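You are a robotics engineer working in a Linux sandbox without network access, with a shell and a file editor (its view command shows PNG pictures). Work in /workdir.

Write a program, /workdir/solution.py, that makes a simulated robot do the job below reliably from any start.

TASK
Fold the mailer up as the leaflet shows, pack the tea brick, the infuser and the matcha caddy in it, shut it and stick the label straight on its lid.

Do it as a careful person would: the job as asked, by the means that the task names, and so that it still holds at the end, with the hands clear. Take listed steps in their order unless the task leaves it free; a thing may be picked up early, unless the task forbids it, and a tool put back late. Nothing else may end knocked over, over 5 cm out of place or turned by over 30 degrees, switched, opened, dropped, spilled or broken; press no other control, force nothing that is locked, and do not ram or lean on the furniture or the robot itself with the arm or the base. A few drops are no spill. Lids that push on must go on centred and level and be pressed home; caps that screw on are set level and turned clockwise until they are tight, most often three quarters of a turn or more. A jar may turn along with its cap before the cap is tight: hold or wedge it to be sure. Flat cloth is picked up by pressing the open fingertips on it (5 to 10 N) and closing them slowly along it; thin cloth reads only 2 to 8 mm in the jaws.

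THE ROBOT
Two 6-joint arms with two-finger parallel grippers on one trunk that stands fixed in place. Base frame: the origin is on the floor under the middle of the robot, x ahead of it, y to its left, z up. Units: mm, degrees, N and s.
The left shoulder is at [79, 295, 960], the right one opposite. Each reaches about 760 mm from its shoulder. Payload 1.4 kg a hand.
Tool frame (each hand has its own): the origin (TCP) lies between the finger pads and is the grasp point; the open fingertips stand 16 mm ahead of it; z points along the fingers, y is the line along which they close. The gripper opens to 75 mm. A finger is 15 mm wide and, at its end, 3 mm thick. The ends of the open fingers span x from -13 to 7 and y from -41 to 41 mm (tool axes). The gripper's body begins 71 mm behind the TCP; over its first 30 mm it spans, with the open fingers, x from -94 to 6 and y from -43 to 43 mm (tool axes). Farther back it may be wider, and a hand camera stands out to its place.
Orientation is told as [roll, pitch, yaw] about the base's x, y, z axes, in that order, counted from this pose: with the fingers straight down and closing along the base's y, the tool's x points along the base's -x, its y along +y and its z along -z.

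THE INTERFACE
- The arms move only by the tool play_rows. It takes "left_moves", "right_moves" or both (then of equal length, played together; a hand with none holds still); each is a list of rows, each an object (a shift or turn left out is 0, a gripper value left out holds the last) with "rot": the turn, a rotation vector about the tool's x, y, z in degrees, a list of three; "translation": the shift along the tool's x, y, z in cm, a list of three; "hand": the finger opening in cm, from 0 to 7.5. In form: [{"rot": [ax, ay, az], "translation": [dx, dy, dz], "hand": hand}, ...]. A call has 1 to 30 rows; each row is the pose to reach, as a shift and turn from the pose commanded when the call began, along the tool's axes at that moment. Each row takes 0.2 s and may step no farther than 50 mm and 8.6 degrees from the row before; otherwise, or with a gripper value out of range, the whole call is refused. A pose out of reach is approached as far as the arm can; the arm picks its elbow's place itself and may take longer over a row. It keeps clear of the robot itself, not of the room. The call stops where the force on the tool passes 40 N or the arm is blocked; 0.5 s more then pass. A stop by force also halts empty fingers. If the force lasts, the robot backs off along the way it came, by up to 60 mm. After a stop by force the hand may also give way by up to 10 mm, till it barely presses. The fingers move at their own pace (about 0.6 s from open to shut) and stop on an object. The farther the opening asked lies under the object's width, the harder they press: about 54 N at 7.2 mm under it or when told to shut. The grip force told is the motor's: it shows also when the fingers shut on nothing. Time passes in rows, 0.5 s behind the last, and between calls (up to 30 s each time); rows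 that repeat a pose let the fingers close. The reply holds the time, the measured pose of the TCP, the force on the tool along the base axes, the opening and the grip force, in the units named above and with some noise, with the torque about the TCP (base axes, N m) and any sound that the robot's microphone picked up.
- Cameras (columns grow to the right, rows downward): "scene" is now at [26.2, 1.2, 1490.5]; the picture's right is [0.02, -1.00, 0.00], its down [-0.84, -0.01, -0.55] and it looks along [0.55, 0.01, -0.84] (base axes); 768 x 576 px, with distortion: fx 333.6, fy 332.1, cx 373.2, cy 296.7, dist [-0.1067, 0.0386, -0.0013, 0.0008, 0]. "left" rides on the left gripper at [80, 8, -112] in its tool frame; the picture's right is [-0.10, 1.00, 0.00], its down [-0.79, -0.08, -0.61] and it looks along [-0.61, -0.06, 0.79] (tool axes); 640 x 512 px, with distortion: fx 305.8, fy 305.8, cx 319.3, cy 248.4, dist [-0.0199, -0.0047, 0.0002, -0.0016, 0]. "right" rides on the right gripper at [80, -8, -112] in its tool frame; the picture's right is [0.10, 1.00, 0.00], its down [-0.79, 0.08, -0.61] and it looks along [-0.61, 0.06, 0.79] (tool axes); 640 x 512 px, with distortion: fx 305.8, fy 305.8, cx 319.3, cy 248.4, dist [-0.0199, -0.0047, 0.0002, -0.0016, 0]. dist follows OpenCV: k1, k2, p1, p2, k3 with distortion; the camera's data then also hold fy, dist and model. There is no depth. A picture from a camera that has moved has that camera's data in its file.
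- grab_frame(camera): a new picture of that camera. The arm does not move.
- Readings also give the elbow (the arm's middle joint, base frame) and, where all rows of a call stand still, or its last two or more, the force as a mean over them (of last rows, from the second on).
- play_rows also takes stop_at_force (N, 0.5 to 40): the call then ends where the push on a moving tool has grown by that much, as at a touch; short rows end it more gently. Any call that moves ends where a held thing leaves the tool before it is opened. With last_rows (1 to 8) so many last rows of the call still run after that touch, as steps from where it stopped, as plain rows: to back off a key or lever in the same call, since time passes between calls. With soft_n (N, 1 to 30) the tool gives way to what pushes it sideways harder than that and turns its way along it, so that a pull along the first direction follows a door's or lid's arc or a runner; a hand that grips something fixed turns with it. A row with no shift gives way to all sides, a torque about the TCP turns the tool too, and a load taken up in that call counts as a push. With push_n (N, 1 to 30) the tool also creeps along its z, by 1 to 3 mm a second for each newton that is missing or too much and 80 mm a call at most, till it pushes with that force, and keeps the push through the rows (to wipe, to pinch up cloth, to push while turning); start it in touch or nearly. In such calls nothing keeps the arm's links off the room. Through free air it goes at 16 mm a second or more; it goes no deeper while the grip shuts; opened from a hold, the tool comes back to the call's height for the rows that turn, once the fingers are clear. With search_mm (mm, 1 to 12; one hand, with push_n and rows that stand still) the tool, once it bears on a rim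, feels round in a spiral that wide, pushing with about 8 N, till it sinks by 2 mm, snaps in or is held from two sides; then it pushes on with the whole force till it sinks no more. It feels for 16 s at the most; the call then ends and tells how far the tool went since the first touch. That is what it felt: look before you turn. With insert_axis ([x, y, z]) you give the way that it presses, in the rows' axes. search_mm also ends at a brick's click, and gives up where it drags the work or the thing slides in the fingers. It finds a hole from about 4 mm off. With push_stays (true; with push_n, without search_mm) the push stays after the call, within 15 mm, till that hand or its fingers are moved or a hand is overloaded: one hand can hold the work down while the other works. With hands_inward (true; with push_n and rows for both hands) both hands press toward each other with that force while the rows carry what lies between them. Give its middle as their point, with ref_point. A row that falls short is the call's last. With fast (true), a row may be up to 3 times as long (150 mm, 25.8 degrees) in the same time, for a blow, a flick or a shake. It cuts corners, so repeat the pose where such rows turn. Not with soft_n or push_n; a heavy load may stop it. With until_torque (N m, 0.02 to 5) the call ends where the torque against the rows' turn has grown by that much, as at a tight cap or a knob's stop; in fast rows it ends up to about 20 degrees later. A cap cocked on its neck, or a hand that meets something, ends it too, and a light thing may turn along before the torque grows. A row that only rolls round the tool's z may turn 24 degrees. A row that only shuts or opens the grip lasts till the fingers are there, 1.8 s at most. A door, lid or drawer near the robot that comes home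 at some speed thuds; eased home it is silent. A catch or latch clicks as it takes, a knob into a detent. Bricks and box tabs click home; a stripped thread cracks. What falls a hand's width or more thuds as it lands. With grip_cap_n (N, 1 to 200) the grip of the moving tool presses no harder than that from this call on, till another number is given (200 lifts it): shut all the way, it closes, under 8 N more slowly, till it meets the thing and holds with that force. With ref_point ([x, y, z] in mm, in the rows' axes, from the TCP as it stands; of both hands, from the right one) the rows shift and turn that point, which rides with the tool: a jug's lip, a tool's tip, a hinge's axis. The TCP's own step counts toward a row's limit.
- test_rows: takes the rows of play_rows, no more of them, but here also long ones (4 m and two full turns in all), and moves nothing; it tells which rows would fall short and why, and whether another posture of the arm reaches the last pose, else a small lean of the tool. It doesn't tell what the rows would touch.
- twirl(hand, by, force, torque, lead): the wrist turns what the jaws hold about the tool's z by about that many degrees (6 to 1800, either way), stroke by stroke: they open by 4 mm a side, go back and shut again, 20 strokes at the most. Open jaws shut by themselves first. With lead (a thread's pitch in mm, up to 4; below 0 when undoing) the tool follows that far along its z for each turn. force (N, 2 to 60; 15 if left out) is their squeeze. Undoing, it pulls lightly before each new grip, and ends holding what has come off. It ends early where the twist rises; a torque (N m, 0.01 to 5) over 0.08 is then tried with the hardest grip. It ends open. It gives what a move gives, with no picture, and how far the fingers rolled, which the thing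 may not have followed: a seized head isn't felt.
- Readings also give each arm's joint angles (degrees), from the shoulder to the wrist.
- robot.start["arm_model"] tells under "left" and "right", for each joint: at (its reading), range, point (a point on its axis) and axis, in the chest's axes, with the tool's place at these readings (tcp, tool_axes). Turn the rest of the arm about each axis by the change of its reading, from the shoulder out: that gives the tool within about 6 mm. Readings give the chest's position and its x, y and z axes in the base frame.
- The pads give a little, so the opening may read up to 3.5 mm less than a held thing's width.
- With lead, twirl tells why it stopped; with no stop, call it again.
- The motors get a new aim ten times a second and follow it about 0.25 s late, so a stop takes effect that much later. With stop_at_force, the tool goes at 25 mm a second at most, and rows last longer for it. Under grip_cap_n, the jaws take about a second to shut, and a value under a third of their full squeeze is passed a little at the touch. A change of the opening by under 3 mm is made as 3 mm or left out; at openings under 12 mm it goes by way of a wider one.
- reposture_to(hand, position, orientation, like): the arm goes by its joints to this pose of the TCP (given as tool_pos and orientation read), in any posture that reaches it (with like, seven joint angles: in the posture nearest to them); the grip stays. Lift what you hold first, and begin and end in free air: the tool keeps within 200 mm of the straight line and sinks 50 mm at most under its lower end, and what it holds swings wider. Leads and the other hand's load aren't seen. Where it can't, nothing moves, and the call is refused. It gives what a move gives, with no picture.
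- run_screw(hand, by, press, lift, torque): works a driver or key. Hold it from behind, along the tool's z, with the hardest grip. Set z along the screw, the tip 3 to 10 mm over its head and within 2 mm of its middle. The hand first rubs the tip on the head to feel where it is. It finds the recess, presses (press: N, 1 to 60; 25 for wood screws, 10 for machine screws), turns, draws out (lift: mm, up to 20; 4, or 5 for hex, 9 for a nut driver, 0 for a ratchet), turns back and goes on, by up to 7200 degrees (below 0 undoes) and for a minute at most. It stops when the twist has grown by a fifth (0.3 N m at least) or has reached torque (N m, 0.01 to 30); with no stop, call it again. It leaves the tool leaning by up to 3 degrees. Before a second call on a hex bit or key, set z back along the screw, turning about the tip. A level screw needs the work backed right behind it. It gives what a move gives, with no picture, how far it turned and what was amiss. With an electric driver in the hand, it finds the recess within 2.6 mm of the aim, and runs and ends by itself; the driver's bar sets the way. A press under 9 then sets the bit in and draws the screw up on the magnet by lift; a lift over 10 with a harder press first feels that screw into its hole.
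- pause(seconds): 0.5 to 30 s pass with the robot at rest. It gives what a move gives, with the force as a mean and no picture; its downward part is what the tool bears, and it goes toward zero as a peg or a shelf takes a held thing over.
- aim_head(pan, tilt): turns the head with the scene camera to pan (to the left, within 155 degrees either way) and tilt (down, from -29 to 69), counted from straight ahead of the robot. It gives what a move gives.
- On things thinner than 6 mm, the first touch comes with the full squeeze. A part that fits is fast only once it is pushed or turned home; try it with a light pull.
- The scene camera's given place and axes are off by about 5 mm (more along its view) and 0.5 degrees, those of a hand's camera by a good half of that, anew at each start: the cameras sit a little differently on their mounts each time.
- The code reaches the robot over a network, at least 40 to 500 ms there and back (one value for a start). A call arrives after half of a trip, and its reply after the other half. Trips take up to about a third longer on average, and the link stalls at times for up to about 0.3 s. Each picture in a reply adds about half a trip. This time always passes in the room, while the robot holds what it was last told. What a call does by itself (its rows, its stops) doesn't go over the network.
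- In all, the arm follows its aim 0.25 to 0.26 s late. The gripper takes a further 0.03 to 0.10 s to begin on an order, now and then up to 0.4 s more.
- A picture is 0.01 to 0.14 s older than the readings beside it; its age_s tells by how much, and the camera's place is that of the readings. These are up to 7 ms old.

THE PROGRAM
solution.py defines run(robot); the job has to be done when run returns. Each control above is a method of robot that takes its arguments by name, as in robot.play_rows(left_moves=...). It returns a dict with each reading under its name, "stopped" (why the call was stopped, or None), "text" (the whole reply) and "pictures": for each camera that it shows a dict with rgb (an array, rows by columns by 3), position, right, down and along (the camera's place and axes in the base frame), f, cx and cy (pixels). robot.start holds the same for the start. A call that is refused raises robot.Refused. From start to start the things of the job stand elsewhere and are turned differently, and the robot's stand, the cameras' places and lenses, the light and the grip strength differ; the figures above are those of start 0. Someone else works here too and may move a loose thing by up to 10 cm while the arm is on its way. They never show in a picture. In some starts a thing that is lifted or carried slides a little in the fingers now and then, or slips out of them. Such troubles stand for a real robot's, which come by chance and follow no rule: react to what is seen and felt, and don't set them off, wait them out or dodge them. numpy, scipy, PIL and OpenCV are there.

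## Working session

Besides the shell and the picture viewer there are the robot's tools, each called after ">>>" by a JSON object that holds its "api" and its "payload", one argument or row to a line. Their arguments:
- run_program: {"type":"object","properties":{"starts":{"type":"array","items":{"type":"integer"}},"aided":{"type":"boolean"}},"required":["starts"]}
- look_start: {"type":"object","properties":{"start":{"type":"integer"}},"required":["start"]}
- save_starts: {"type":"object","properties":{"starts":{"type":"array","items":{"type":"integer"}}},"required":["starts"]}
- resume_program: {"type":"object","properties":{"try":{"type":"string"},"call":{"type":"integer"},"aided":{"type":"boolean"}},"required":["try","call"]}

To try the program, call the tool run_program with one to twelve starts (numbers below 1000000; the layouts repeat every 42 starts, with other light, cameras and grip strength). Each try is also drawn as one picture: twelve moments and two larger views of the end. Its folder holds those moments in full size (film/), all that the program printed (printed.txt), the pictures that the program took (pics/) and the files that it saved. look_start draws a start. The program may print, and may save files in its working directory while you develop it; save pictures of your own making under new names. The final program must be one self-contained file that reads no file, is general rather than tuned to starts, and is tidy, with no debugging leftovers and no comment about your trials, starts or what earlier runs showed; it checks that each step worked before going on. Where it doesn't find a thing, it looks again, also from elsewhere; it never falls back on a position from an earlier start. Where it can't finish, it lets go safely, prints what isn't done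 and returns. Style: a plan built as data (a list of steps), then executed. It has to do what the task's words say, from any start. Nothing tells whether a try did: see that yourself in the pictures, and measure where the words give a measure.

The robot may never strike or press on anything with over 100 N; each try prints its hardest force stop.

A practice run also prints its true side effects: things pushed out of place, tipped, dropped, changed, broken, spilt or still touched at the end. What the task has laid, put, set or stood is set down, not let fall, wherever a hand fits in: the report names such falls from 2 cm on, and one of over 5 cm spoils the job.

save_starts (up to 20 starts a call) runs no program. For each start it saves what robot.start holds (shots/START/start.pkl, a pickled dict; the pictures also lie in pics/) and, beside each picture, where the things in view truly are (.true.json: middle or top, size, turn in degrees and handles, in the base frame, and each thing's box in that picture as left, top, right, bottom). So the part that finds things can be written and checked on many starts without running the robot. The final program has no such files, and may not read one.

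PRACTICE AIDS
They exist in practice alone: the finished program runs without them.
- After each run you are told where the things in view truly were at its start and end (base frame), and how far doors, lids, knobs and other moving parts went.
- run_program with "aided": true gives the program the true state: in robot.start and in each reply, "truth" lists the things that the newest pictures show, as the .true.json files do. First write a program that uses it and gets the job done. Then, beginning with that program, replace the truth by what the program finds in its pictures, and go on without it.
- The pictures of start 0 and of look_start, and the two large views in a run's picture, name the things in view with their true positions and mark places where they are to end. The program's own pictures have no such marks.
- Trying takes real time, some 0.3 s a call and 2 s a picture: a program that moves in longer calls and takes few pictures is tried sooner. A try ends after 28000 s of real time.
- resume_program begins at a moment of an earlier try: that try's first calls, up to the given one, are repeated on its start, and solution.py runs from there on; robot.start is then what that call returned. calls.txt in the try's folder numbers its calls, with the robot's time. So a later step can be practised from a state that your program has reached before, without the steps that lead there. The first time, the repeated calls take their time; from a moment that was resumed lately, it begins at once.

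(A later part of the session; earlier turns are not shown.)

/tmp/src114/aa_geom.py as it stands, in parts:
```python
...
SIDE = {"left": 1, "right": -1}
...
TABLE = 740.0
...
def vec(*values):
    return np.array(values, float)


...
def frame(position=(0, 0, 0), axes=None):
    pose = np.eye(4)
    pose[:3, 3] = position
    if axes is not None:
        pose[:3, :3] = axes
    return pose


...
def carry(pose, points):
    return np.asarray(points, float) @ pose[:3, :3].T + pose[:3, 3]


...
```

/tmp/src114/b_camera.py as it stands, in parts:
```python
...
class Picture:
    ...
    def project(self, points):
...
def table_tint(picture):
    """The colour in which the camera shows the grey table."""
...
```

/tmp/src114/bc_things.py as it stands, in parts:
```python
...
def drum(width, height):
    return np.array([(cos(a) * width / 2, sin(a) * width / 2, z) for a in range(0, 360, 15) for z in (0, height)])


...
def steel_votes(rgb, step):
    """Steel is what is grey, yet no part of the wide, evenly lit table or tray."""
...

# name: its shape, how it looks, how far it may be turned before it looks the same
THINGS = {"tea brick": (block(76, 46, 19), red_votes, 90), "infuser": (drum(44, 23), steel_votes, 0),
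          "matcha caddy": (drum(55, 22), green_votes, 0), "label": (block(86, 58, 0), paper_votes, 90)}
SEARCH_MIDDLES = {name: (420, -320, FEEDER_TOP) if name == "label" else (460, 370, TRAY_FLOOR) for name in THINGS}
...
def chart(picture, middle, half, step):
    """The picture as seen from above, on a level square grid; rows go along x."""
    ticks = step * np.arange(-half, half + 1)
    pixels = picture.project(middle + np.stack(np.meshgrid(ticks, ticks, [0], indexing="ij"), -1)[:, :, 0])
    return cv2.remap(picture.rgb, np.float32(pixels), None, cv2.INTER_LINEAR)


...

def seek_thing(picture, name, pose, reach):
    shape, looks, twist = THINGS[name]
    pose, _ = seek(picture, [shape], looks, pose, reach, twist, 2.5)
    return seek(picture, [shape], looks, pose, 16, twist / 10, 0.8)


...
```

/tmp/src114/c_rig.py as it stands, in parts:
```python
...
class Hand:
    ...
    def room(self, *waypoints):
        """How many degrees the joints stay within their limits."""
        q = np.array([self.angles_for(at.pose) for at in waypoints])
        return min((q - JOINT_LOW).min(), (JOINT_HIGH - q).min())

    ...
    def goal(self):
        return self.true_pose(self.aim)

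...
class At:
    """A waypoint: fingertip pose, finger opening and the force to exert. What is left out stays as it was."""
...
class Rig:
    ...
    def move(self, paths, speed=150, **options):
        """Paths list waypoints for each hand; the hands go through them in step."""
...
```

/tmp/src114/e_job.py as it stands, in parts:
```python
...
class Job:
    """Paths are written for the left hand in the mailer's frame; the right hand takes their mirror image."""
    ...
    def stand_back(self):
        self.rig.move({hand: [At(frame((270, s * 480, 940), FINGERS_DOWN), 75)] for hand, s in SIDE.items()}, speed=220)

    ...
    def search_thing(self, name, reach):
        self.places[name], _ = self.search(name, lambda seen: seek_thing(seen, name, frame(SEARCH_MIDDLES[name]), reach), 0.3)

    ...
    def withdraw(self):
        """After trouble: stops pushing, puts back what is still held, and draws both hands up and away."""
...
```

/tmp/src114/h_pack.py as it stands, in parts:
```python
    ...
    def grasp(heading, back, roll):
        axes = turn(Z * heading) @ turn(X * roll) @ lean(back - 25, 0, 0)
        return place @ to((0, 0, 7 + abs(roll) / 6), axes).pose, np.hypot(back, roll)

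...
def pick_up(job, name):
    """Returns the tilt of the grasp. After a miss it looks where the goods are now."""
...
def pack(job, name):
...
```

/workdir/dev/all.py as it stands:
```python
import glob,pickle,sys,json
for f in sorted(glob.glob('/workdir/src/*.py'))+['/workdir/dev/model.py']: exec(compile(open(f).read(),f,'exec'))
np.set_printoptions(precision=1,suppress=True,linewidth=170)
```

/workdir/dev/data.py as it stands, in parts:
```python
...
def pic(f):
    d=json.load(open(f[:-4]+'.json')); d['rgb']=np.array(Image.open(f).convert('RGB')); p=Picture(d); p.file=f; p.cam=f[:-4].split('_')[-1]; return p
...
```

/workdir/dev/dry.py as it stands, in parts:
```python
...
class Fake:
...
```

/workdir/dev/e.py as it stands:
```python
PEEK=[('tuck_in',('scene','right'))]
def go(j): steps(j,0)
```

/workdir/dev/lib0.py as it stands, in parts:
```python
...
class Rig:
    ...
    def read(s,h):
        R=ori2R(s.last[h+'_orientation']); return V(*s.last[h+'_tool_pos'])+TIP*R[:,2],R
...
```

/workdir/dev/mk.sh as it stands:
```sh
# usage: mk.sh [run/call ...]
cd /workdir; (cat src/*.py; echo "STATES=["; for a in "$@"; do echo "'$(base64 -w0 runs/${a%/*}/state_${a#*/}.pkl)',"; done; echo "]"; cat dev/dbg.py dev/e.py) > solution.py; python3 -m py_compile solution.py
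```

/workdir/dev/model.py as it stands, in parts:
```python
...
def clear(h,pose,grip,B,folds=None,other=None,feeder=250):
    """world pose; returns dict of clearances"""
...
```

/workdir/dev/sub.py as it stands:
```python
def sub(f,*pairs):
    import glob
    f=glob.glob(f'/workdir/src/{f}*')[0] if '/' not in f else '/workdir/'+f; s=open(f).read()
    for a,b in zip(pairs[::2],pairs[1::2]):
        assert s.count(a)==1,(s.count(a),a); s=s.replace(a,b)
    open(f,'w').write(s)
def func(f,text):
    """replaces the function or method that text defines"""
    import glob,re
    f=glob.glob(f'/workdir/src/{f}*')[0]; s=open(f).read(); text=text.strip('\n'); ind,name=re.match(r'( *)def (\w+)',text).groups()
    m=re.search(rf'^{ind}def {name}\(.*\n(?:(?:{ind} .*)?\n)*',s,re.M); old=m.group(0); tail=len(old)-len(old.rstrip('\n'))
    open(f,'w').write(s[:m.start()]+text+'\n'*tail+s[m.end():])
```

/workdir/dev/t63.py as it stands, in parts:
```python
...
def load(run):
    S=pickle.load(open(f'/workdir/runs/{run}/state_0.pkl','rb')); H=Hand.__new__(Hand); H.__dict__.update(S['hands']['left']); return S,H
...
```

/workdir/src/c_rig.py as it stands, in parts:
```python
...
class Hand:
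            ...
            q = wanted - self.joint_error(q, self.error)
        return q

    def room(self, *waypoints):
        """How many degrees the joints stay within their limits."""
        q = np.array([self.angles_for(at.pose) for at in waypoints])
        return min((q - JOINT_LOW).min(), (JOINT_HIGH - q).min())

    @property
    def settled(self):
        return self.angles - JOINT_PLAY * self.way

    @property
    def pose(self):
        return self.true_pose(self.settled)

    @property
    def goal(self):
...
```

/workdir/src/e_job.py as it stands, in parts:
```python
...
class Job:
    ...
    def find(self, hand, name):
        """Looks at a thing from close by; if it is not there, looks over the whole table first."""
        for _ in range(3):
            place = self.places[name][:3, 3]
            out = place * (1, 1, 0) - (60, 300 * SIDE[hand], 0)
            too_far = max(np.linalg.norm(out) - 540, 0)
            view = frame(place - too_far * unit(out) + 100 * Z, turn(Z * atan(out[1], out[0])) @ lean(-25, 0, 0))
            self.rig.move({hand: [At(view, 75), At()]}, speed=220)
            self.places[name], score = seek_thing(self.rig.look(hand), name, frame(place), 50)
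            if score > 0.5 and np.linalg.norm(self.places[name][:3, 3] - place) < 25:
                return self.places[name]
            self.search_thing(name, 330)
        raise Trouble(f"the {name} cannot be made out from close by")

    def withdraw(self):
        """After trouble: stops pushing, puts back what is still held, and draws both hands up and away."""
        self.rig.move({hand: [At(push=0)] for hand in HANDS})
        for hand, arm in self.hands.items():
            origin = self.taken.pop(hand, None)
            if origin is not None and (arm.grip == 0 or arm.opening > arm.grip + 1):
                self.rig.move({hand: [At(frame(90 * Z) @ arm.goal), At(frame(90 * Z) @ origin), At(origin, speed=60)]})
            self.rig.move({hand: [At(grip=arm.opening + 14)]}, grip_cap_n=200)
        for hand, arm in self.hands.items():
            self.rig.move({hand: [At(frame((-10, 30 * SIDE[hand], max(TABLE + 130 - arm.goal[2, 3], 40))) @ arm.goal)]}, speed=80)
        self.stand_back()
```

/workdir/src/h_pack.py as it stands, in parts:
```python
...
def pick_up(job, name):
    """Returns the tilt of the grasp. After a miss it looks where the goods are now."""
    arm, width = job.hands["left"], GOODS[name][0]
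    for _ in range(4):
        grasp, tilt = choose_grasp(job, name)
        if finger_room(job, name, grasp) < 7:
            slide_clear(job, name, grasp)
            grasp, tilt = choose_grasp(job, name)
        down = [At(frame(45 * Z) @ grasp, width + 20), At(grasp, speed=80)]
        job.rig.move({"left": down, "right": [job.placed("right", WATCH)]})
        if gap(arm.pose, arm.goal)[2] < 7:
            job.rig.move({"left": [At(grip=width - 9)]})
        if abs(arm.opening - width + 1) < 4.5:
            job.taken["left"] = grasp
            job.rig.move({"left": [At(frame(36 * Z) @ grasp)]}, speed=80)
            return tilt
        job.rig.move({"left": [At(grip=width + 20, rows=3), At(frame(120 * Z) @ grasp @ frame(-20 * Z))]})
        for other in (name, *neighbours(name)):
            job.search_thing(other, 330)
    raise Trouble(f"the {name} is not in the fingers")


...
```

View /tmp/a.png

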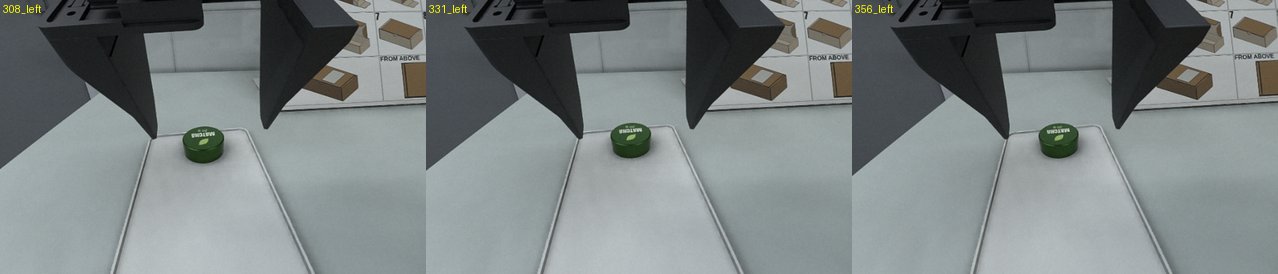

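```bash
cd /workdir && cat > /tmp/ed.py <<'EOF'
import re
exec(open('/workdir/dev/sub.py').read())
f='/workdir/src/bc_things.py'; s=open(f).read()
s=re.sub(r'def steel_votes.*?\n\n\n','',s,1,re.S); open(f,'w').write(s)
sub('bc_','(drum(44, 23), steel_votes, 0)','(drum(44, 23), None, 0)',
 '# name: its shape, how it looks, how far','# name: its shape, its colour if it has one, how far',
 '''def seek_thing(picture, name, pose, reach):
    shape, looks, twist = THINGS[name]
''','''def seek_rim(picture, shape, pose, reach):
    """Bare steel looks like what it mirrors, so it is told by the round edge of its grey top. Answers as seek does."""
    radius, height = shape[:, 0].max() - 0.8, shape[:, 2].max()
    ticks = np.arange(-int(radius) - 4, int(radius) + 5)
    spokes = ticks[:, None] + 1j * ticks
    rim, top = np.exp(2j * np.angle(spokes) - (abs(spokes) - radius)**2 / 2), abs(spokes) < radius - 3
    stamp = np.dstack([rim.real, rim.imag, top]) / (abs(rim).sum(), abs(rim).sum(), -top.sum())
    rgb = cv2.GaussianBlur(chart(picture, carry(pose, height * Z), ticks[-1] + reach, 1), (0, 0), 1)
    along, across = np.gradient(np.log(rgb + 20), axis=(0, 1))
    edges = ((along + 1j * across)**2).mean(2) / ((along**2 + across**2).mean(2) + 0.005**2)
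    ground = np.dstack([edges.real, edges.imag, np.ptp(rgb, axis=2) > 0.2 * rgb.mean(2) + 5])
    _, score, _, (column, row) = cv2.minMaxLoc(cv2.matchTemplate(np.float32(ground), np.float32(stamp), cv2.TM_CCORR))
    return frame(vec(row - reach, column - reach, 0)) @ pose, 2 * score - 0.8


def seek_thing(picture, name, pose, reach):
    shape, looks, twist = THINGS[name]
    if looks is None:
        return seek_rim(picture, shape, pose, reach)
''')
sub('c_','''    @property
    def settled(self):''','''    def raised(self, pose, shift):
        """A waypoint shifted from the pose by that much, or by as much of it as the arm can reach."""
        choices = [At(frame(share * shift) @ pose) for share in np.linspace(1, 0, 11)]
        return max(choices, key=lambda at: min(self.room(at), 3))

    @property
    def settled(self):''')
sub('e_','''            if score > 0.5 and np.linalg.norm(self.places[name][:3, 3] - place) < 25:
                return self.places[name]
            self.search_thing(name, 330)
''','''            if score < 0.5:
                self.search_thing(name, 330)
            elif np.linalg.norm(self.places[name][:3, 3] - place) < 25:
                return self.places[name]
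''','''[At(frame(90 * Z) @ arm.goal), At(frame(90 * Z) @ origin), At(origin, speed=60)]''','''[arm.raised(arm.goal, 90 * Z), arm.raised(origin, 90 * Z), At(origin, speed=60)]''',
'''            self.rig.move({hand: [At(frame((-10, 30 * SIDE[hand], max(TABLE + 130 - arm.goal[2, 3], 40))) @ arm.goal)]}, speed=80)
''','''            away = vec(-10, 30 * SIDE[hand], max(TABLE + 130 - arm.goal[2, 3], 40))
            self.rig.move({hand: [arm.raised(arm.goal, away)]}, speed=80)
''')
sub('h_','down = [At(frame(45 * Z) @ grasp, width + 20), At(grasp, speed=80)]','down = [At(frame(45 * Z) @ grasp, width + 20), At(), At(grasp, speed=60), At()]',
'At(frame(120 * Z) @ grasp @ frame(-20 * Z))]','arm.raised(grasp, 100 * Z - 30 * grasp[:3, 2])]')
EOF
python3 /tmp/ed.py 2>&1 | grep -v Deprec; awk 'length>130 {print FILENAME": "FNR": "length}' src/*.py; cat > dev/t65.py <<'EOF'
exec(open('/workdir/dev/data.py').read())
from multiprocessing import Pool
cv2.setNumThreads(1)
def truth(k):
    for f in glob.glob(f'/workdir/shots/{k%42}/pics/*.true.json'):
        j=json.load(open(f)); j=j if isinstance(j,list) else next(v for v in j.values() if isinstance(v,list))
        for t in j:
            if t['name']=='infuser': return vec(*t['centre'])
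def one(d):
    t=truth(int(d.split('start')[1])); fs=sorted(glob.glob(d+'/pics/*scene.png'),key=lambda f:int(f.split('/')[-1].split('_')[0]))
    if t is None or len(fs)<6: return d,[]
    tint=table_tint(pic(fs[1])); o=[]
    for f in fs[2:5]:
        p=pic(f); p.rgb/=tint; pose=frame(SEARCH_MIDDLES['infuser']); q,s=seek_thing(p,'infuser',pose,330)
        m=np.zeros(p.rgb.shape[:2],np.uint8); cv2.circle(m,np.int32(p.project(t)),16,1,-1); p.rgb=np.float32(cv2.inpaint(np.uint8(np.clip(p.rgb,0,255)),m,3,cv2.INPAINT_TELEA))
        q2,s2=seek_thing(p,'infuser',pose,330)
        o.append((np.linalg.norm(q[:2,3]-t[:2]),100*s,100*s2))
    return d,np.array(o)
if __name__=='__main__':
  with Pool() as P: R=[r for r in P.map(one,sorted(sum((glob.glob(f'/workdir/runs/{n}_*') for n in (106,107,109,113,114)),[]))) if len(r[1])]
  A=np.vstack([r[1] for r in R]); print(len(R),'err',np.percentile(A[:,0],(50,95,100)),'score',np.percentile(A[:,1],(0,5,50)),'false',np.percentile(A[:,2],(50,95,100)))
  for d,o in sorted(R,key=lambda r:(r[1][:,1]-r[1][:,2]).min())[:6]: print(d,o.round().tolist())
EOF
time python3 dev/t65.py
```

```text
  s=re.sub(r'def steel_votes.*?\n\n\n','',s,1,re.S); open(f,'w').write(s)
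60 err [ 7.9 19.3 26.9] score [44.2 49.8 69.8] false [18.5 67.3 71.7]
/workdir/runs/107_start28 [[20.0, 61.0, 70.0], [20.0, 60.0, 71.0], [19.0, 62.0, 69.0]]
/workdir/runs/107_start21 [[8.0, 71.0, 71.0], [8.0, 71.0, 71.0], [8.0, 69.0, 72.0]]
/workdir/runs/106_start54 [[7.0, 79.0, 69.0], [7.0, 79.0, 70.0], [7.0, 78.0, 70.0]]
/workdir/runs/114_start136 [[7.0, 77.0, 66.0], [7.0, 76.0, 66.0], [7.0, 77.0, 65.0]]
/workdir/runs/109_start45 [[7.0, 57.0, 44.0], [7.0, 57.0, 44.0], [7.0, 57.0, 42.0]]
/workdir/runs/107_start30 [[6.0, 82.0, 67.0], [6.0, 82.0, 66.0], [6.0, 81.0, 67.0]]
real	0m39.231s
user	1m4.359s
sys	0m8.403s
```

```bash
cd /workdir && sed -i 's/100\*s,100\*s2))/100*s,100*s2,*q2[:2,3],*t[:2]))/; s/\[:6\]: print(d,o.round().tolist())/[:14]: print(d[14:],o[0].round().tolist())/; s/fs\[2:5\]/fs[2:3]/' dev/t65.py && python3 dev/t65.py
```

```text
60 err [ 7.5 19.3 26.9] score [44.2 49.8 69.8] false [17.9 66.8 70.8]
107_start28 [20.0, 61.0, 70.0, 305.0, 360.0, 326.0, 401.0]
107_start21 [8.0, 71.0, 71.0, 305.0, 336.0, 317.0, 367.0]
106_start54 [7.0, 79.0, 69.0, 372.0, 401.0, 388.0, 434.0]
114_start136 [7.0, 77.0, 66.0, 422.0, 264.0, 434.0, 296.0]
109_start45 [7.0, 57.0, 44.0, 314.0, 292.0, 328.0, 322.0]
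107_start30 [6.0, 82.0, 67.0, 393.0, 267.0, 409.0, 297.0]
106_start56 [12.0, 46.0, 26.0, 367.0, 253.0, 431.0, 322.0]
113_start89 [14.0, 73.0, 52.0, 441.0, 329.0, 465.0, 354.0]
113_start97 [8.0, 60.0, 31.0, 512.0, 334.0, 518.0, 365.0]
109_start64 [7.0, 60.0, 31.0, 612.0, 387.0, 531.0, 366.0]
114_start106 [7.0, 57.0, 28.0, 520.0, 332.0, 531.0, 366.0]
114_start132 [6.0, 52.0, 22.0, 428.0, 424.0, 517.0, 439.0]
107_start25 [27.0, 69.0, 38.0, 595.0, 429.0, 626.0, 477.0]
113_start86 [10.0, 80.0, 49.0, 403.0, 245.0, 418.0, 281.0]
```

```bash
cd /workdir && (timeout 250 python3 dev/dpack.py 2>&1 | tail -5 | cut -c1-200); printf "PEEK=[]\ndef go(j): steps(j,0)\n" > dev/e.py; sh dev/mk.sh && echo built
```

```text
    return self._map_async(func, iterable, mapstar, chunksize).get()
           ~~~~~~~~~~~~~~~~~~~~~~~~~~~~~~~~~~~~~~~~~~~~~~~~~~~~~~~^^
    raise self._value
AttributeError: 'Fake' object has no attribute 'aim_head'
built
```

```bash
cd /workdir && cat dev/dpack.py | cut -c1-220; sed -n 1,40p dev/fake.py | cut -c1-200
```

```text
# dry run of the packing: python3 dev/dpack.py [n random moves per layout]
import sys; ARG=sys.argv[1:]; __name__='x'
exec(open('/workdir/dev/dry.py').read()); __name__='__main__'
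OPEN={'front':89,'back':89,'lid':-18,**{f'{h} {k}':90 for h in HANDS for k in ('outer','top','inner','front ear','back ear')}}
UP=np.vstack([carry(panel_pose(k,{**OPEN,'lid':a}),PSAMP[k]) for k in ('lid','tuck','left wing') for a in (-12,-24)]); WALL=np.vstack([carry(panel_pose(k,OPEN),PSAMP[k]) for k in ('left outer','front','back')])
def play2(g,rows,options):
    f=g.robot; st=[x for x in traceback.extract_stack() if '/src/' in x.filename and x.name!='move']; w=f'{st[-1].name}:{st[-1].lineno}'
    last=At(f.p['left'],f.g['left'],0)
    for at in rows.get('left',[]):
      for sh in (.5,1):
        p=between(last.pose,at.pose,sh); C,r=arm_spheres('left',p); inside=abs((inverse(J.box)@p)[1,3])<140
        q=arm_angles('left',p); m=np.minimum(q-JOINT_LOW,JOINT_HIGH-q); note((w,f'J{m.argmin()+1}'),m.min()+8)
        if inside: continue
        for n,P in (('lid',UP),('wall',WALL)):
            P=carry(J.box,P); d=to_hand('left',at.grip,p,P); d['wrist']=(np.linalg.norm(P[:,None]-C,axis=2)-r).min(); k=min(d,key=d.get); note((w,n+'/'+k),d[k])
        body=carry(p,np.vstack([x for k,(E,x) in hulls('left',round(at.grip)).items() if k[0]!='f'])); P=np.vstack([body,C[:4]]); r4=np.r_[np.zeros(len(body)),r[:4]]
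        note((w,'low'),(P[:,2]-r4).min()-769); note((w,'plate'),(box_sd(P,(-200,-400,800),(165,400,862))-r4).min()-9+25)
      last=at
    for h,some in rows.items(): f.p[h],f.g[h]=some[-1].pose,some[-1].grip
    g.take(f.reply())
    for h,some in rows.items():
        H=g.hands[h]; H.aim=H.angles; H.grip=some[-1].grip; H.push=some[-1].push; H.command=f.p[h]
    return len(some),False
Rig.play=play2
def one(a):
    global J,R
    k,seed=a; R=ROOMS[k]; J=Job(Rig(Fake())); T=R['T']; J.room=R['room']; rng=np.random.default_rng(seed*100+k); out=[]
    for n in GOODS: t=T[n]; J.places[n]=frame((*t['centre'][:2],TRAY_FLOOR),turn(Z*t['yaw']))
    J.box=on_table(max(402,J.room['front']+70),packing_line(J),0)
    for n in GOODS:
        if seed: d=rng.uniform(0,360); J.places[n]=frame(rng.uniform(40,100)*vec(cos(d),sin(d),0))@J.places[n]@frame(axes=turn(Z*rng.uniform(-30,30)))
        J.rig.robot.p['left']=J.placed('left',WATCH,on_table(410,J.box[1,3],0)).pose; J.hands['left'].grip=J.rig.robot.g['left']=75
        W.clear(); pack(J,n); bad={' '.join(k):round(v) for k,v in W.items() if v<8}
        tl=choose_grasp(J,n)[1]
        if tl and not seed: bad['tilt']=round(tl)
        if bad and (not seed or min(bad.values())<3): out.append(f"{k}/{seed} {n[:3]} {np.int32(J.places[n][:2,3])} box {np.int32(J.box[:2,3])} {bad}".replace("'",''))
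    return out
n=int(ARG[0]) if ARG else 0
res=sum(Pool(8).map(one,[(k,s) for k in sorted(ROOMS) for s in (range(1,n+1) if n else [0])]),[]); print('\n'.join(res[:45])); print(len(res),'of',96*max(n,1))
# offline: runs job methods on a perfect robot and prints least clearances
exec(open('/workdir/dev/all.py').read())
class Fake:
    class Refused(Exception): pass
    def __init__(s):
        s.p={h:frame((380,300*SIDE[h],890),lean(-25,10*SIDE[h],20*SIDE[h])) for h in HANDS}; s.g={h:75. for h in HANDS}; s.start=s.reply(); s.t=0; s.c={}
    def reply(s):
        r=dict(text='',stopped=None,t=0)
        for h in HANDS:
            r[h+'_tool_pos']=(s.p[h]@frame(-TIP*Z))[:3,3]; r[h+'_orientation']=Rotation.from_matrix(s.p[h][:3,:3]@FINGERS_DOWN).as_euler('xyz',degrees=True)
            r[h+'_opening']=68 if s.g[h]==40 else max(s.g[h],2.); r[h+'_ft_force']=(0,0,0)
        return r
WORST={}; WATCH=['lid','tuck','wing']; ROWS=[0]
def fake_play(g,rows,options):
    f=g.robot; n=len(next(iter(rows.values()))); ROWS[0]+=n+3
    import traceback; where=[x for x in traceback.extract_stack() if '/src/' in x.filename and x.name not in('move',)]
    where='>'.join(f'{x.name}:{x.lineno}' for x in where[-2:])
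    for i in range(n):
        for h,some in rows.items(): f.p[h],f.g[h]=some[i].pose,some[i].grip
        if i%2 and i<n-1: continue
        for h,some in rows.items():
            q=arm_angles(h,f.p[h]); st=np.degrees(arm_levers(h,q).T@some[i].push/JOINT_STIFFNESS); st/=max(1,np.abs(st).max()/13.5); f.c[h]=arm_chain(h,q+st)[0]
        for h in rows:
            for k,v in clear(h,f.c[h],f.g[h],J.box,None,(f.c.get(OTHER[h],f.p[OTHER[h]]),f.g[OTHER[h]])).items():
                if k in('plate','arm') and np.any(rows[h][i].push): key=(where,h[0],'cmd'+k); WORST[key]=min(WORST.get(key,99),v)
            for k,v in clear(h,f.p[h],f.g[h],J.box,J.folds or None,(f.p[OTHER[h]],f.g[OTHER[h]]),FEEDER[0]).items():
                if '/' in k and not any(w in k for w in WATCH): continue
                key=(where,h[0],k); WORST[key]=min(WORST.get(key,99),v)
    g.take(f.reply())
    for h,some in rows.items():
        H=g.hands[h]; H.aim=H.angles; H.grip=some[-1].grip; H.push=some[-1].push; H.command=f.p[h]
    return n,False
def fake_swing(g,h,pose): fake_play(g,{h:[At(pose,g.hands[h].grip,0)]},{})
Rig.swing=fake_swing; Job.note=lambda *a:None; Job.sight=lambda *a,**k:None; tab=lambda *a:None
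Rig.play=fake_play; Job.peek=lambda *a,**k:None; Job.locate=lambda s,*a,**k:s.park(); ERROR_MEAN[:]=0; FEEDER=[260]
Hand.goal=property(lambda s:J.rig.robot.p[s.name])
def trial(fn,poses,lim=8):
    global J
    for x,y,yaw in poses:
        J=Job(Rig(Fake())); J.box=frame((x,y,TABLE),turn(Z*yaw)); WORST.clear(); ROWS[0]=0; fn(J)
```

```bash
cd /workdir && python3 - <<'EOF'
exec(open('/workdir/dev/sub.py').read())
sub('dev/dpack.py','Rig.play=play2\n','''Rig.play=play2
MISS=[0]; _rep=Fake.reply
def rep(s):
    r=_rep(s)
    if s.g['left'] in (37,35,46) and not MISS[0]: r['left_opening']=s.g['left']+8
    return r
Fake.reply=rep
def srch(j,*a): MISS[0]=0; j.stand_back()
Job.search_thing=srch
''','W.clear(); pack(J,n);','W.clear(); MISS[0]=1; pack(J,n); pick_up(J,n); J.withdraw();')
EOF
timeout 500 python3 dev/dpack.py 2>&1 | tail -32 | cut -c1-210
```

```text
4/0 tea [533 321] box [402  21] {find:150 lid/fb: 7}
22/0 tea [613 381] box [428  28] {tilt: 9}
22/0 mat [694 382] box [428  28] {tilt: 12}
25/0 inf [626 477] box [402  43] {tilt: 3}
26/0 tea [540 288] box [402 -12] {find:150 lid/fb: 5}
5 of 96
```

>>> {"api": "run_program", "payload": {
  "starts": [106,109,129,144,146,147,148,150,151,153,154,156],
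  "aided": true
}}

```text
start 106: the program ran to its end; ended at 765 s after 381 calls; force stops 0; side effects: none; picture: runs/116_start106/film.png
truly, at the start (base frame, mm): mailer middle [474.0, 64.0, 741.0], turned -97.0 degrees; tea brick middle [613.0, 381.0, 755.0], turned 101.0 degrees; mailer inside top [478.0, 64.0, 743.0], turned -97.0 degrees; infuser middle [531.0, 366.0, 757.0], turned 97.0 degrees; matcha caddy middle [694.0, 382.0, 757.0], turned 97.0 degrees; label middle [547.0, -242.0, 815.0], turned -109.0 degrees; mailer right front ear middle [380.0, -40.0, 741.0], turned to -0.0 degrees (shut 90.0, open 0.0); mailer front wall middle [392.0, 74.0, 741.0], turned to 0.0 degrees (shut 90.0, open 0.0); mailer right wall top middle [457.0, -87.0, 741.0], turned to 0.0 degrees (shut 90.0, open 0.0); mailer right outer wall middle [460.0, -56.0, 741.0], turned to -0.0 degrees (shut 90.0, open 0.0); mailer right inner wall middle [453.0, -117.0, 741.0], turned to 0.0 degrees (shut 90.0, open 0.0); mailer right back ear middle [542.0, -59.0, 741.0], turned to 0.0 degrees (shut 90.0, open 0.0); mailer left front ear middle [406.0, 187.0, 741.0], turned to -0.0 degrees (shut 90.0, open 0.0); mailer back wall middle [557.0, 54.0, 741.0], turned to -0.0 degrees (shut 90.0, open 0.0); mailer left outer wall middle [488.0, 184.0, 741.0], turned to -0.0 degrees (shut 90.0, open 0.0); label feeder middle [585.0, -255.0, 777.0], turned -109.0 degrees
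truly, at the end (base frame, mm): mailer middle [427.0, 34.0, 741.0], turned -90.0 degrees; label middle [426.0, 14.0, 796.0], turned -91.0 degrees; mailer left wall top middle [427.0, 124.0, 797.0], turned to 80.6 degrees (shut 90.0, open 0.0); mailer right wall top middle [426.0, -56.0, 797.0], turned to 83.9 degrees (shut 90.0, open 0.0); mailer left outer wall middle [427.0, 128.0, 769.0], turned to 89.6 degrees (shut 90.0, open 0.0); mailer left inner wall middle [427.0, 121.0, 771.0], turned to 98.5 degrees (shut 90.0, open 0.0); mailer right outer wall middle [426.0, -59.0, 769.0], turned to 89.5 degrees (shut 90.0, open 0.0); mailer right inner wall middle [426.0, -52.0, 770.0], turned to 95.3 degrees (shut 90.0, open 0.0); mailer lid middle [427.0, 34.0, 794.0], turned to 91.5 degrees (shut 90.0, open 0.0); mailer front wall middle [371.0, 34.0, 769.0], turned to 89.4 degrees (shut 90.0, open 0.0); mailer tuck flap middle [374.0, 34.0, 768.0], turned to 88.0 degrees (shut 90.0, open 0.0); label feeder middle [585.0, -255.0, 777.0], turned -109.0 degrees; mailer back wall middle [482.0, 34.0, 769.0], turned to 91.0 degrees (shut 90.0, open 0.0); order tray middle [609.0, 376.0, 744.0], turned 97.0 degrees
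truly, parts that move: mailer right front ear turns from 90 (shut) to 0 (open) degrees: -0 at the start, -9.5 to 155.1 on the way, 89.5 at the end; mailer front wall turns from 90 (shut) to 0 (open) degrees: 0 at the start, 0 to 139.4 on the way, 89.4 at the end; mailer right wall top turns from 90 (shut) to 0 (open) degrees: 0 at the start, 0 to 98.2 on the way, 83.9 at the end; mailer right outer wall turns from 90 (shut) to 0 (open) degrees: -0 at the start, -0.1 to 90 on the way, 89.5 at the end; mailer right inner wall turns from 90 (shut) to 0 (open) degrees: 0 at the start, 0 to 111.4 on the way, 95.3 at the end; mailer right back ear turns from 90 (shut) to 0 (open) degrees: 0 at the start, -70.5 to 155.6 on the way, 89.5 at the end; mailer left front ear turns from 90 (shut) to 0 (open) degrees: -0 at the start, -9.5 to 155.2 on the way, 89.5 at the end; mailer back wall turns from 90 (shut) to 0 (open) degrees: -0 at the start, -1 to 160.2 on the way, 91 at the end

start 109: the program ran to its end; ended at 805 s after 373 calls; force stops 0; side effects: none; picture: runs/116_start109/film.png
truly, at the start (base frame, mm): mailer middle [438.0, 117.0, 741.0], turned -99.0 degrees; tea brick middle [544.0, 462.0, 755.0], turned -78.0 degrees; mailer inside top [442.0, 117.0, 743.0], turned -99.0 degrees; infuser middle [626.0, 477.0, 757.0], turned -82.0 degrees; matcha caddy middle [464.0, 460.0, 757.0], turned -82.0 degrees; label middle [508.0, -214.0, 815.0], turned -87.0 degrees; label feeder middle [548.0, -211.0, 777.0], turned -87.0 degrees; mailer right inner wall middle [410.0, -63.0, 741.0], turned to 0.0 degrees (shut 90.0, open 0.0); mailer right wall top middle [414.0, -33.0, 741.0], turned to 0.0 degrees (shut 90.0, open 0.0);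 order tray middle [549.0, 466.0, 744.0], turned -82.0 degrees; mailer right outer wall middle [419.0, -2.0, 741.0], turned to -0.0 degrees (shut 90.0, open 0.0); mailer right front ear middle [339.0, 17.0, 741.0], turned to -0.0 degrees (shut 90.0, open 0.0)
truly, at the end (base frame, mm): mailer middle [399.0, 52.0, 741.0], turned -90.0 degrees; label middle [398.0, 32.0, 796.0], turned -90.0 degrees; mailer left wall top middle [399.0, 142.0, 797.0], turned to 80.6 degrees (shut 90.0, open 0.0); mailer right wall top middle [398.0, -39.0, 797.0], turned to 81.0 degrees (shut 90.0, open 0.0); mailer left outer wall middle [399.0, 145.0, 769.0], turned to 89.6 degrees (shut 90.0, open 0.0); mailer right outer wall middle [398.0, -42.0, 769.0], turned to 89.6 degrees (shut 90.0, open 0.0); mailer left inner wall middle [399.0, 138.0, 771.0], turned to 98.5 degrees (shut 90.0, open 0.0); mailer right inner wall middle [398.0, -35.0, 771.0], turned to 98.2 degrees (shut 90.0, open 0.0); label feeder middle [548.0, -211.0, 777.0], turned -87.0 degrees; mailer lid middle [400.0, 52.0, 794.0], turned to 91.5 degrees (shut 90.0, open 0.0); mailer back wall middle [454.0, 51.0, 769.0], turned to 91.0 degrees (shut 90.0, open 0.0); mailer front wall middle [343.0, 52.0, 769.0], turned to 89.4 degrees (shut 90.0, open 0.0); order tray middle [548.0, 466.0, 744.0], turned -82.0 degrees
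truly, parts that move: mailer right inner wall turns from 90 (shut) to 0 (open) degrees: 0 at the start, 0 to 107.4 on the way, 98.2 at the end; mailer right wall top turns from 90 (shut) to 0 (open) degrees: 0 at the start, 0 to 98.4 on the way, 81 at the end; mailer right outer wall turns from 90 (shut) to 0 (open) degrees: -0 at the start, -0.1 to 90.1 on the way, 89.6 at the end; mailer right front ear turns from 90 (shut) to 0 (open) degrees: -0 at the start, -6.4 to 153.9 on the way, 89.5 at the end; mailer left front ear turns from 90 (shut) to 0 (open) degrees: -0 at the start, -6.4 to 154.1 on the way, 89.5 at the end; mailer left inner wall turns from 90 (shut) to 0 (open) degrees: 0 at the start, 0 to 110.4 on the way, 98.5 at the end; mailer left wall top turns from 90 (shut) to 0 (open) degrees: 0 at the start, 0 to 98 on the way, 80.6 at the end; mailer left outer wall turns from 90 (shut) to 0 (open) degrees: -0 at the start, -0 to 90 on the way, 89.6 at the end

start 129: the program ran to its end; ended at 758 s after 368 calls; force stops 1, the hardest at 40 N; side effects: none; picture: runs/116_start129/film.png
truly, at the start (base frame, mm): mailer middle [284.0, -55.0, 741.0], turned -71.0 degrees; tea brick middle [408.0, 300.0, 755.0], turned 76.0 degrees; mailer inside top [288.0, -54.0, 743.0], turned -71.0 degrees; infuser middle [328.0, 322.0, 757.0], turned 72.0 degrees; matcha caddy middle [482.0, 267.0, 757.0], turned 72.0 degrees; label middle [299.0, -394.0, 815.0], turned -84.0 degrees; order tray middle [402.0, 298.0, 744.0], turned 72.0 degrees; mailer front wall middle [206.0, -82.0, 741.0], turned to 0.0 degrees (shut 90.0, open 0.0); mailer left inner wall middle [224.0, 117.0, 741.0], turned to 0.0 degrees (shut 90.0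, open 0.0); mailer left back ear middle [324.0, 80.0, 741.0], turned to 0.0 degrees (shut 90.0, open 0.0); mailer right front ear middle [245.0, -190.0, 741.0], turned to -0.0 degrees (shut 90.0, open 0.0); mailer right outer wall middle [324.0, -169.0, 741.0], turned to -0.0 degrees (shut 90.0, open 0.0); mailer left lid wing middle [407.0, 96.0, 741.0], turned to 0.0 degrees (shut 90.0, open 0.0); mailer back wall middle [363.0, -27.0, 741.0], turned to -0.0 degrees (shut 90.0, open 0.0); mailer left wall top middle [234.0, 89.0, 741.0], turned to 0.0 degrees (shut 90.0, open 0.0); mailer right wall top middle [334.0, -198.0, 741.0], turned to 0.0 degrees (shut 90.0, open 0.0)
truly, at the end (base frame, mm): mailer middle [395.0, -1.0, 741.0], turned -90.0 degrees; label middle [395.0, -20.0, 796.0], turned -90.0 degrees; mailer left wall top middle [395.0, 90.0, 797.0], turned to 81.2 degrees (shut 90.0, open 0.0); mailer right wall top middle [395.0, -91.0, 797.0], turned to 80.5 degrees (shut 90.0, open 0.0); mailer left outer wall middle [395.0, 93.0, 769.0], turned to 89.6 degrees (shut 90.0, open 0.0); mailer right outer wall middle [395.0, -94.0, 769.0], turned to 89.6 degrees (shut 90.0, open 0.0); mailer left inner wall middle [395.0, 86.0, 771.0], turned to 98.0 degrees (shut 90.0, open 0.0); mailer right inner wall middle [395.0, -87.0, 771.0], turned to 98.6 degrees (shut 90.0, open 0.0); order tray middle [402.0, 298.0, 744.0], turned 72.0 degrees; label feeder middle [339.0, -390.0, 777.0], turned -84.0 degrees; mailer lid middle [396.0, -1.0, 794.0], turned to 91.4 degrees (shut 90.0, open 0.0); mailer front wall middle [339.0, 0.0, 769.0], turned to 89.4 degrees (shut 90.0, open 0.0); mailer back wall middle [450.0, -1.0, 769.0], turned to 91.0 degrees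 (shut 90.0, open 0.0); mailer leaflet middle [764.0, -80.0, 873.0], turned -91.0 degrees
truly, parts that move: mailer front wall turns from 90 (shut) to 0 (open) degrees: 0 at the start, 0 to 130.3 on the way, 89.4 at the end; mailer left inner wall turns from 90 (shut) to 0 (open) degrees: 0 at the start, 0 to 108.3 on the way, 98 at the end; mailer left back ear turns from 90 (shut) to 0 (open) degrees: 0 at the start, -74.2 to 156.3 on the way, 89.5 at the end; mailer right front ear turns from 90 (shut) to 0 (open) degrees: -0 at the start, -0.9 to 154.9 on the way, 89.5 at the end; mailer right outer wall turns from 90 (shut) to 0 (open) degrees: -0 at the start, -0.1 to 90.2 on the way, 89.6 at the end; mailer left lid wing turns from 90 (shut) to 0 (open) degrees: 0 at the start, -0.5 to 161.7 on the way, 94.6 at the end; mailer back wall turns from 90 (shut) to 0 (open) degrees: -0 at the start, -0.6 to 161.2 on the way, 91 at the end; mailer left wall top turns from 90 (shut) to 0 (open) degrees: 0 at the start, 0 to 98 on the way, 81.2 at the end

start 144: the program ran to its end; ended at 711 s after 352 calls; force stops 0; side effects: none; picture: runs/116_start144/film.png
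truly, at the start (base frame, mm): mailer middle [313.0, 32.0, 741.0], turned -82.0 degrees; tea brick middle [408.0, 429.0, 755.0], turned 157.0 degrees; mailer inside top [316.0, 32.0, 743.0], turned -82.0 degrees; infuser middle [374.0, 353.0, 757.0], turned 153.0 degrees; matcha caddy middle [452.0, 497.0, 757.0], turned 153.0 degrees; label middle [359.0, -304.0, 815.0], turned -88.0 degrees; label feeder middle [399.0, -303.0, 777.0], turned -88.0 degrees; mailer right inner wall middle [338.0, -149.0, 741.0], turned to 0.0 degrees (shut 90.0, open 0.0); mailer right wall top middle [333.0, -119.0, 741.0], turned to 0.0 degrees (shut 90.0, open 0.0); order tray middle [409.0, 423.0, 744.0], turned 153.0 degrees; mailer right outer wall middle [329.0, -88.0, 741.0], turned to -0.0 degrees (shut 90.0, open 0.0); mailer right front ear middle [247.0, -93.0, 741.0], turned to -0.0 degrees (shut 90.0, open 0.0); mailer right back ear middle [409.0, -70.0, 741.0], turned to 0.0 degrees (shut 90.0, open 0.0); mailer left inner wall middle [287.0, 212.0, 741.0], turned to 0.0 degrees (shut 90.0, open 0.0); mailer right lid wing middle [491.0, -46.0, 741.0], turned to 0.0 degrees (shut 90.0, open 0.0); mailer left wall top middle [292.0, 182.0, 741.0], turned to 0.0 degrees (shut 90.0, open 0.0)
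truly, at the end (base frame, mm): mailer middle [361.0, 21.0, 741.0], turned -91.0 degrees; label middle [361.0, 0.0, 796.0], turned -92.0 degrees; mailer left wall top middle [363.0, 112.0, 797.0], turned to 80.5 degrees (shut 90.0, open 0.0); mailer right wall top middle [359.0, -69.0, 797.0], turned to 80.8 degrees (shut 90.0, open 0.0); label feeder middle [399.0, -303.0, 777.0], turned -88.0 degrees; mailer left outer wall middle [363.0, 115.0, 769.0], turned to 89.6 degrees (shut 90.0, open 0.0); mailer left inner wall middle [363.0, 108.0, 771.0], turned to 98.7 degrees (shut 90.0, open 0.0); mailer right outer wall middle [358.0, -72.0, 769.0], turned to 89.6 degrees (shut 90.0, open 0.0); mailer right inner wall middle [359.0, -65.0, 771.0], turned to 98.3 degrees (shut 90.0, open 0.0); mailer lid middle [361.0, 21.0, 794.0], turned to 91.5 degrees (shut 90.0, open 0.0); mailer back wall middle [416.0, 20.0, 769.0], turned to 91.0 degrees (shut 90.0, open 0.0); order tray middle [409.0, 423.0, 744.0], turned 153.0 degrees; mailer front wall middle [305.0, 23.0, 769.0], turned to 89.4 degrees (shut 90.0, open 0.0); mailer leaflet middle [719.0, 70.0, 873.0], turned -94.0 degrees
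truly, parts that move: mailer right inner wall turns from 90 (shut) to 0 (open) degrees: 0 at the start, 0 to 104.6 on the way, 98.3 at the end; mailer right wall top turns from 90 (shut) to 0 (open) degrees: 0 at the start, 0 to 98.4 on the way, 80.8 at the end; mailer right outer wall turns from 90 (shut) to 0 (open) degrees: -0 at the start, -0.1 to 90.3 on the way, 89.6 at the end; mailer right front ear turns from 90 (shut) to 0 (open) degrees: -0 at the start, -3.6 to 154.8 on the way, 89.5 at the end; mailer right back ear turns from 90 (shut) to 0 (open) degrees: 0 at the start, -70.5 to 156.8 on the way, 89.5 at the end; mailer left inner wall turns from 90 (shut) to 0 (open) degrees: 0 at the start, 0 to 111.1 on the way, 98.7 at the end; mailer right lid wing turns from 90 (shut) to 0 (open) degrees: 0 at the start, 0 to 162.9 on the way, 95.2 at the end; mailer left wall top turns from 90 (shut) to 0 (open) degrees: 0 at the start, 0 to 98.1 on the way, 80.5 at the end

start 146: the program ran to its end; ended at 697 s after 349 calls; force stops 0; side effects: none; picture: runs/116_start146/film.png
truly, at the start (base frame, mm): mailer middle [333.0, 105.0, 741.0], turned -67.0 degrees; tea brick middle [453.0, 413.0, 755.0], turned 67.0 degrees; mailer inside top [337.0, 107.0, 743.0], turned -67.0 degrees; infuser middle [377.0, 446.0, 757.0], turned 63.0 degrees; matcha caddy middle [520.0, 369.0, 757.0], turned 63.0 degrees; label middle [370.0, -268.0, 815.0], turned -114.0 degrees; mailer right front ear middle [302.0, -31.0, 741.0], turned to -0.0 degrees (shut 90.0, open 0.0); mailer front wall middle [257.0, 74.0, 741.0], turned to 0.0 degrees (shut 90.0, open 0.0); mailer right outer wall middle [380.0, -6.0, 741.0], turned to -0.0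 degrees (shut 90.0, open 0.0); mailer right wall top middle [391.0, -35.0, 741.0], turned to 0.0 degrees (shut 90.0, open 0.0); mailer right inner wall middle [403.0, -63.0, 741.0], turned to 0.0 degrees (shut 90.0, open 0.0); mailer right back ear middle [452.0, 31.0, 741.0], turned to 0.0 degrees (shut 90.0, open 0.0); mailer left front ear middle [214.0, 180.0, 741.0], turned to -0.0 degrees (shut 90.0, open 0.0); mailer back wall middle [410.0, 137.0, 741.0], turned to -0.0 degrees (shut 90.0, open 0.0); mailer left outer wall middle [287.0, 217.0, 741.0], turned to -0.0 degrees (shut 90.0, open 0.0); mailer left wall top middle [275.0, 246.0, 741.0], turned to 0.0 degrees (shut 90.0, open 0.0)
truly, at the end (base frame, mm): mailer middle [396.0, 23.0, 741.0], turned -90.0 degrees; label middle [398.0, 4.0, 796.0], turned -89.0 degrees; mailer left wall top middle [396.0, 113.0, 797.0], turned to 80.3 degrees (shut 90.0, open 0.0); label feeder middle [407.0, -284.0, 777.0], turned -114.0 degrees; mailer right wall top middle [397.0, -67.0, 797.0], turned to 81.6 degrees (shut 90.0, open 0.0); mailer left outer wall middle [396.0, 116.0, 769.0], turned to 89.6 degrees (shut 90.0, open 0.0); mailer left inner wall middle [396.0, 109.0, 771.0], turned to 98.9 degrees (shut 90.0, open 0.0); mailer right outer wall middle [397.0, -71.0, 769.0], turned to 89.5 degrees (shut 90.0, open 0.0); mailer right inner wall middle [397.0, -64.0, 770.0], turned to 97.6 degrees (shut 90.0, open 0.0); mailer lid middle [397.0, 23.0, 794.0], turned to 91.5 degrees (shut 90.0, open 0.0); order tray middle [446.0, 411.0, 744.0], turned 63.0 degrees; mailer back wall middle [451.0, 23.0, 769.0], turned to 91.0 degrees (shut 90.0, open 0.0); mailer front wall middle [341.0, 22.0, 769.0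], turned to 89.4 degrees (shut 90.0, open 0.0); mailer leaflet middle [769.0, 20.0, 873.0], turned -88.0 degrees
truly, parts that move: mailer right front ear turns from 90 (shut) to 0 (open) degrees: -0 at the start, -5.8 to 153.4 on the way, 89.5 at the end; mailer front wall turns from 90 (shut) to 0 (open) degrees: 0 at the start, 0 to 138.1 on the way, 89.4 at the end; mailer right outer wall turns from 90 (shut) to 0 (open) degrees: -0 at the start, -0.1 to 89.9 on the way, 89.5 at the end; mailer right wall top turns from 90 (shut) to 0 (open) degrees: 0 at the start, 0 to 98.4 on the way, 81.6 at the end; mailer right inner wall turns from 90 (shut) to 0 (open) degrees: 0 at the start, 0 to 106.2 on the way, 97.6 at the end; mailer right back ear turns from 90 (shut) to 0 (open) degrees: 0 at the start, -72.2 to 157.8 on the way, 89.5 at the end; mailer left front ear turns from 90 (shut) to 0 (open) degrees: -0 at the start, -5.8 to 153.9 on the way, 89.5 at the end; mailer back wall turns from 90 (shut) to 0 (open) degrees: -0 at the start, -0.8 to 160.7 on the way, 91 at the end

start 147: the program ran to its end; ended at 723 s after 369 calls; force stops 0; side effects: none; picture: runs/116_start147/film.png
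truly, at the start (base frame, mm): mailer middle [296.0, -5.0, 741.0], turned -66.0 degrees; tea brick middle [389.0, 325.0, 755.0], turned 61.0 degrees; mailer inside top [300.0, -4.0, 743.0], turned -66.0 degrees; infuser middle [317.0, 367.0, 757.0], turned 57.0 degrees; matcha caddy middle [451.0, 274.0, 757.0], turned 57.0 degrees; label middle [308.0, -369.0, 815.0], turned -115.0 degrees; order tray middle [382.0, 325.0, 744.0], turned 57.0 degrees; mailer left inner wall middle [223.0, 161.0, 741.0], turned to 0.0 degrees (shut 90.0, open 0.0); mailer left back ear middle [325.0, 132.0, 741.0], turned to 0.0 degrees (shut 90.0, open 0.0); mailer left wall top middle [235.0, 133.0, 741.0], turned to 0.0 degrees (shut 90.0, open 0.0); mailer front wall middle [221.0, -39.0, 741.0], turned to 0.0 degrees (shut 90.0, open 0.0); mailer left lid wing middle [407.0, 155.0, 741.0], turned to 0.0 degrees (shut 90.0, open 0.0); mailer left outer wall middle [247.0, 105.0, 741.0], turned to -0.0 degrees (shut 90.0, open 0.0); mailer right front ear middle [268.0, -143.0, 741.0], turned to -0.0 degrees (shut 90.0, open 0.0); mailer right outer wall middle [345.0, -116.0, 741.0], turned to -0.0 degrees (shut 90.0, open 0.0); mailer right wall top middle [358.0, -144.0, 741.0], turned to 0.0 degrees (shut 90.0, open 0.0)
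truly, at the end (base frame, mm): mailer middle [394.0, 25.0, 741.0], turned -88.0 degrees; label middle [395.0, 3.0, 796.0], turned -87.0 degrees; mailer left wall top middle [391.0, 116.0, 797.0], turned to 81.0 degrees (shut 90.0, open 0.0); mailer right wall top middle [397.0, -65.0, 797.0], turned to 79.9 degrees (shut 90.0, open 0.0); mailer left outer wall middle [391.0, 119.0, 769.0], turned to 89.6 degrees (shut 90.0, open 0.0); mailer right outer wall middle [397.0, -68.0, 769.0], turned to 89.6 degrees (shut 90.0, open 0.0); mailer left inner wall middle [392.0, 112.0, 771.0], turned to 98.2 degrees (shut 90.0, open 0.0); mailer right inner wall middle [396.0, -61.0, 771.0], turned to 99.2 degrees (shut 90.0, open 0.0); order tray middle [382.0, 325.0, 744.0], turned 57.0 degrees; mailer lid middle [395.0, 25.0, 794.0], turned to 91.5 degrees (shut 90.0, open 0.0); label feeder middle [344.0, -385.0, 777.0], turned -115.0 degrees; mailer back wall middle [449.0, 27.0, 769.0], turned to 91.0 degrees (shut 90.0, open 0.0); mailer front wall middle [338.0, 24.0, 769.0], turned to 89.4 degrees (shut 90.0, open 0.0); mailer leaflet middle [760.0, -68.0, 873.0], turned -87.0 degrees
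truly, parts that move: mailer left inner wall turns from 90 (shut) to 0 (open) degrees: 0 at the start, 0 to 112 on the way, 98.2 at the end; mailer left back ear turns from 90 (shut) to 0 (open) degrees: 0 at the start, -72.4 to 156.5 on the way, 89.5 at the end; mailer left wall top turns from 90 (shut) to 0 (open) degrees: 0 at the start, 0 to 98.1 on the way, 81 at the end; mailer front wall turns from 90 (shut) to 0 (open) degrees: 0 at the start, 0 to 137.1 on the way, 89.4 at the end; mailer left lid wing turns from 90 (shut) to 0 (open) degrees: 0 at the start, 0 to 161.9 on the way, 94.6 at the end; mailer left outer wall turns from 90 (shut) to 0 (open) degrees: -0 at the start, -0 to 90.1 on the way, 89.6 at the end; mailer right front ear turns from 90 (shut) to 0 (open) degrees: -0 at the start, -4.1 to 153.8 on the way, 89.5 at the end; mailer right outer wall turns from 90 (shut) to 0 (open) degrees: -0 at the start, -0.1 to 90.4 on the way, 89.6 at the end

start 148: the program ran to its end; ended at 944 s after 415 calls; force stops 0; side effects: none; picture: runs/116_start148/film.png
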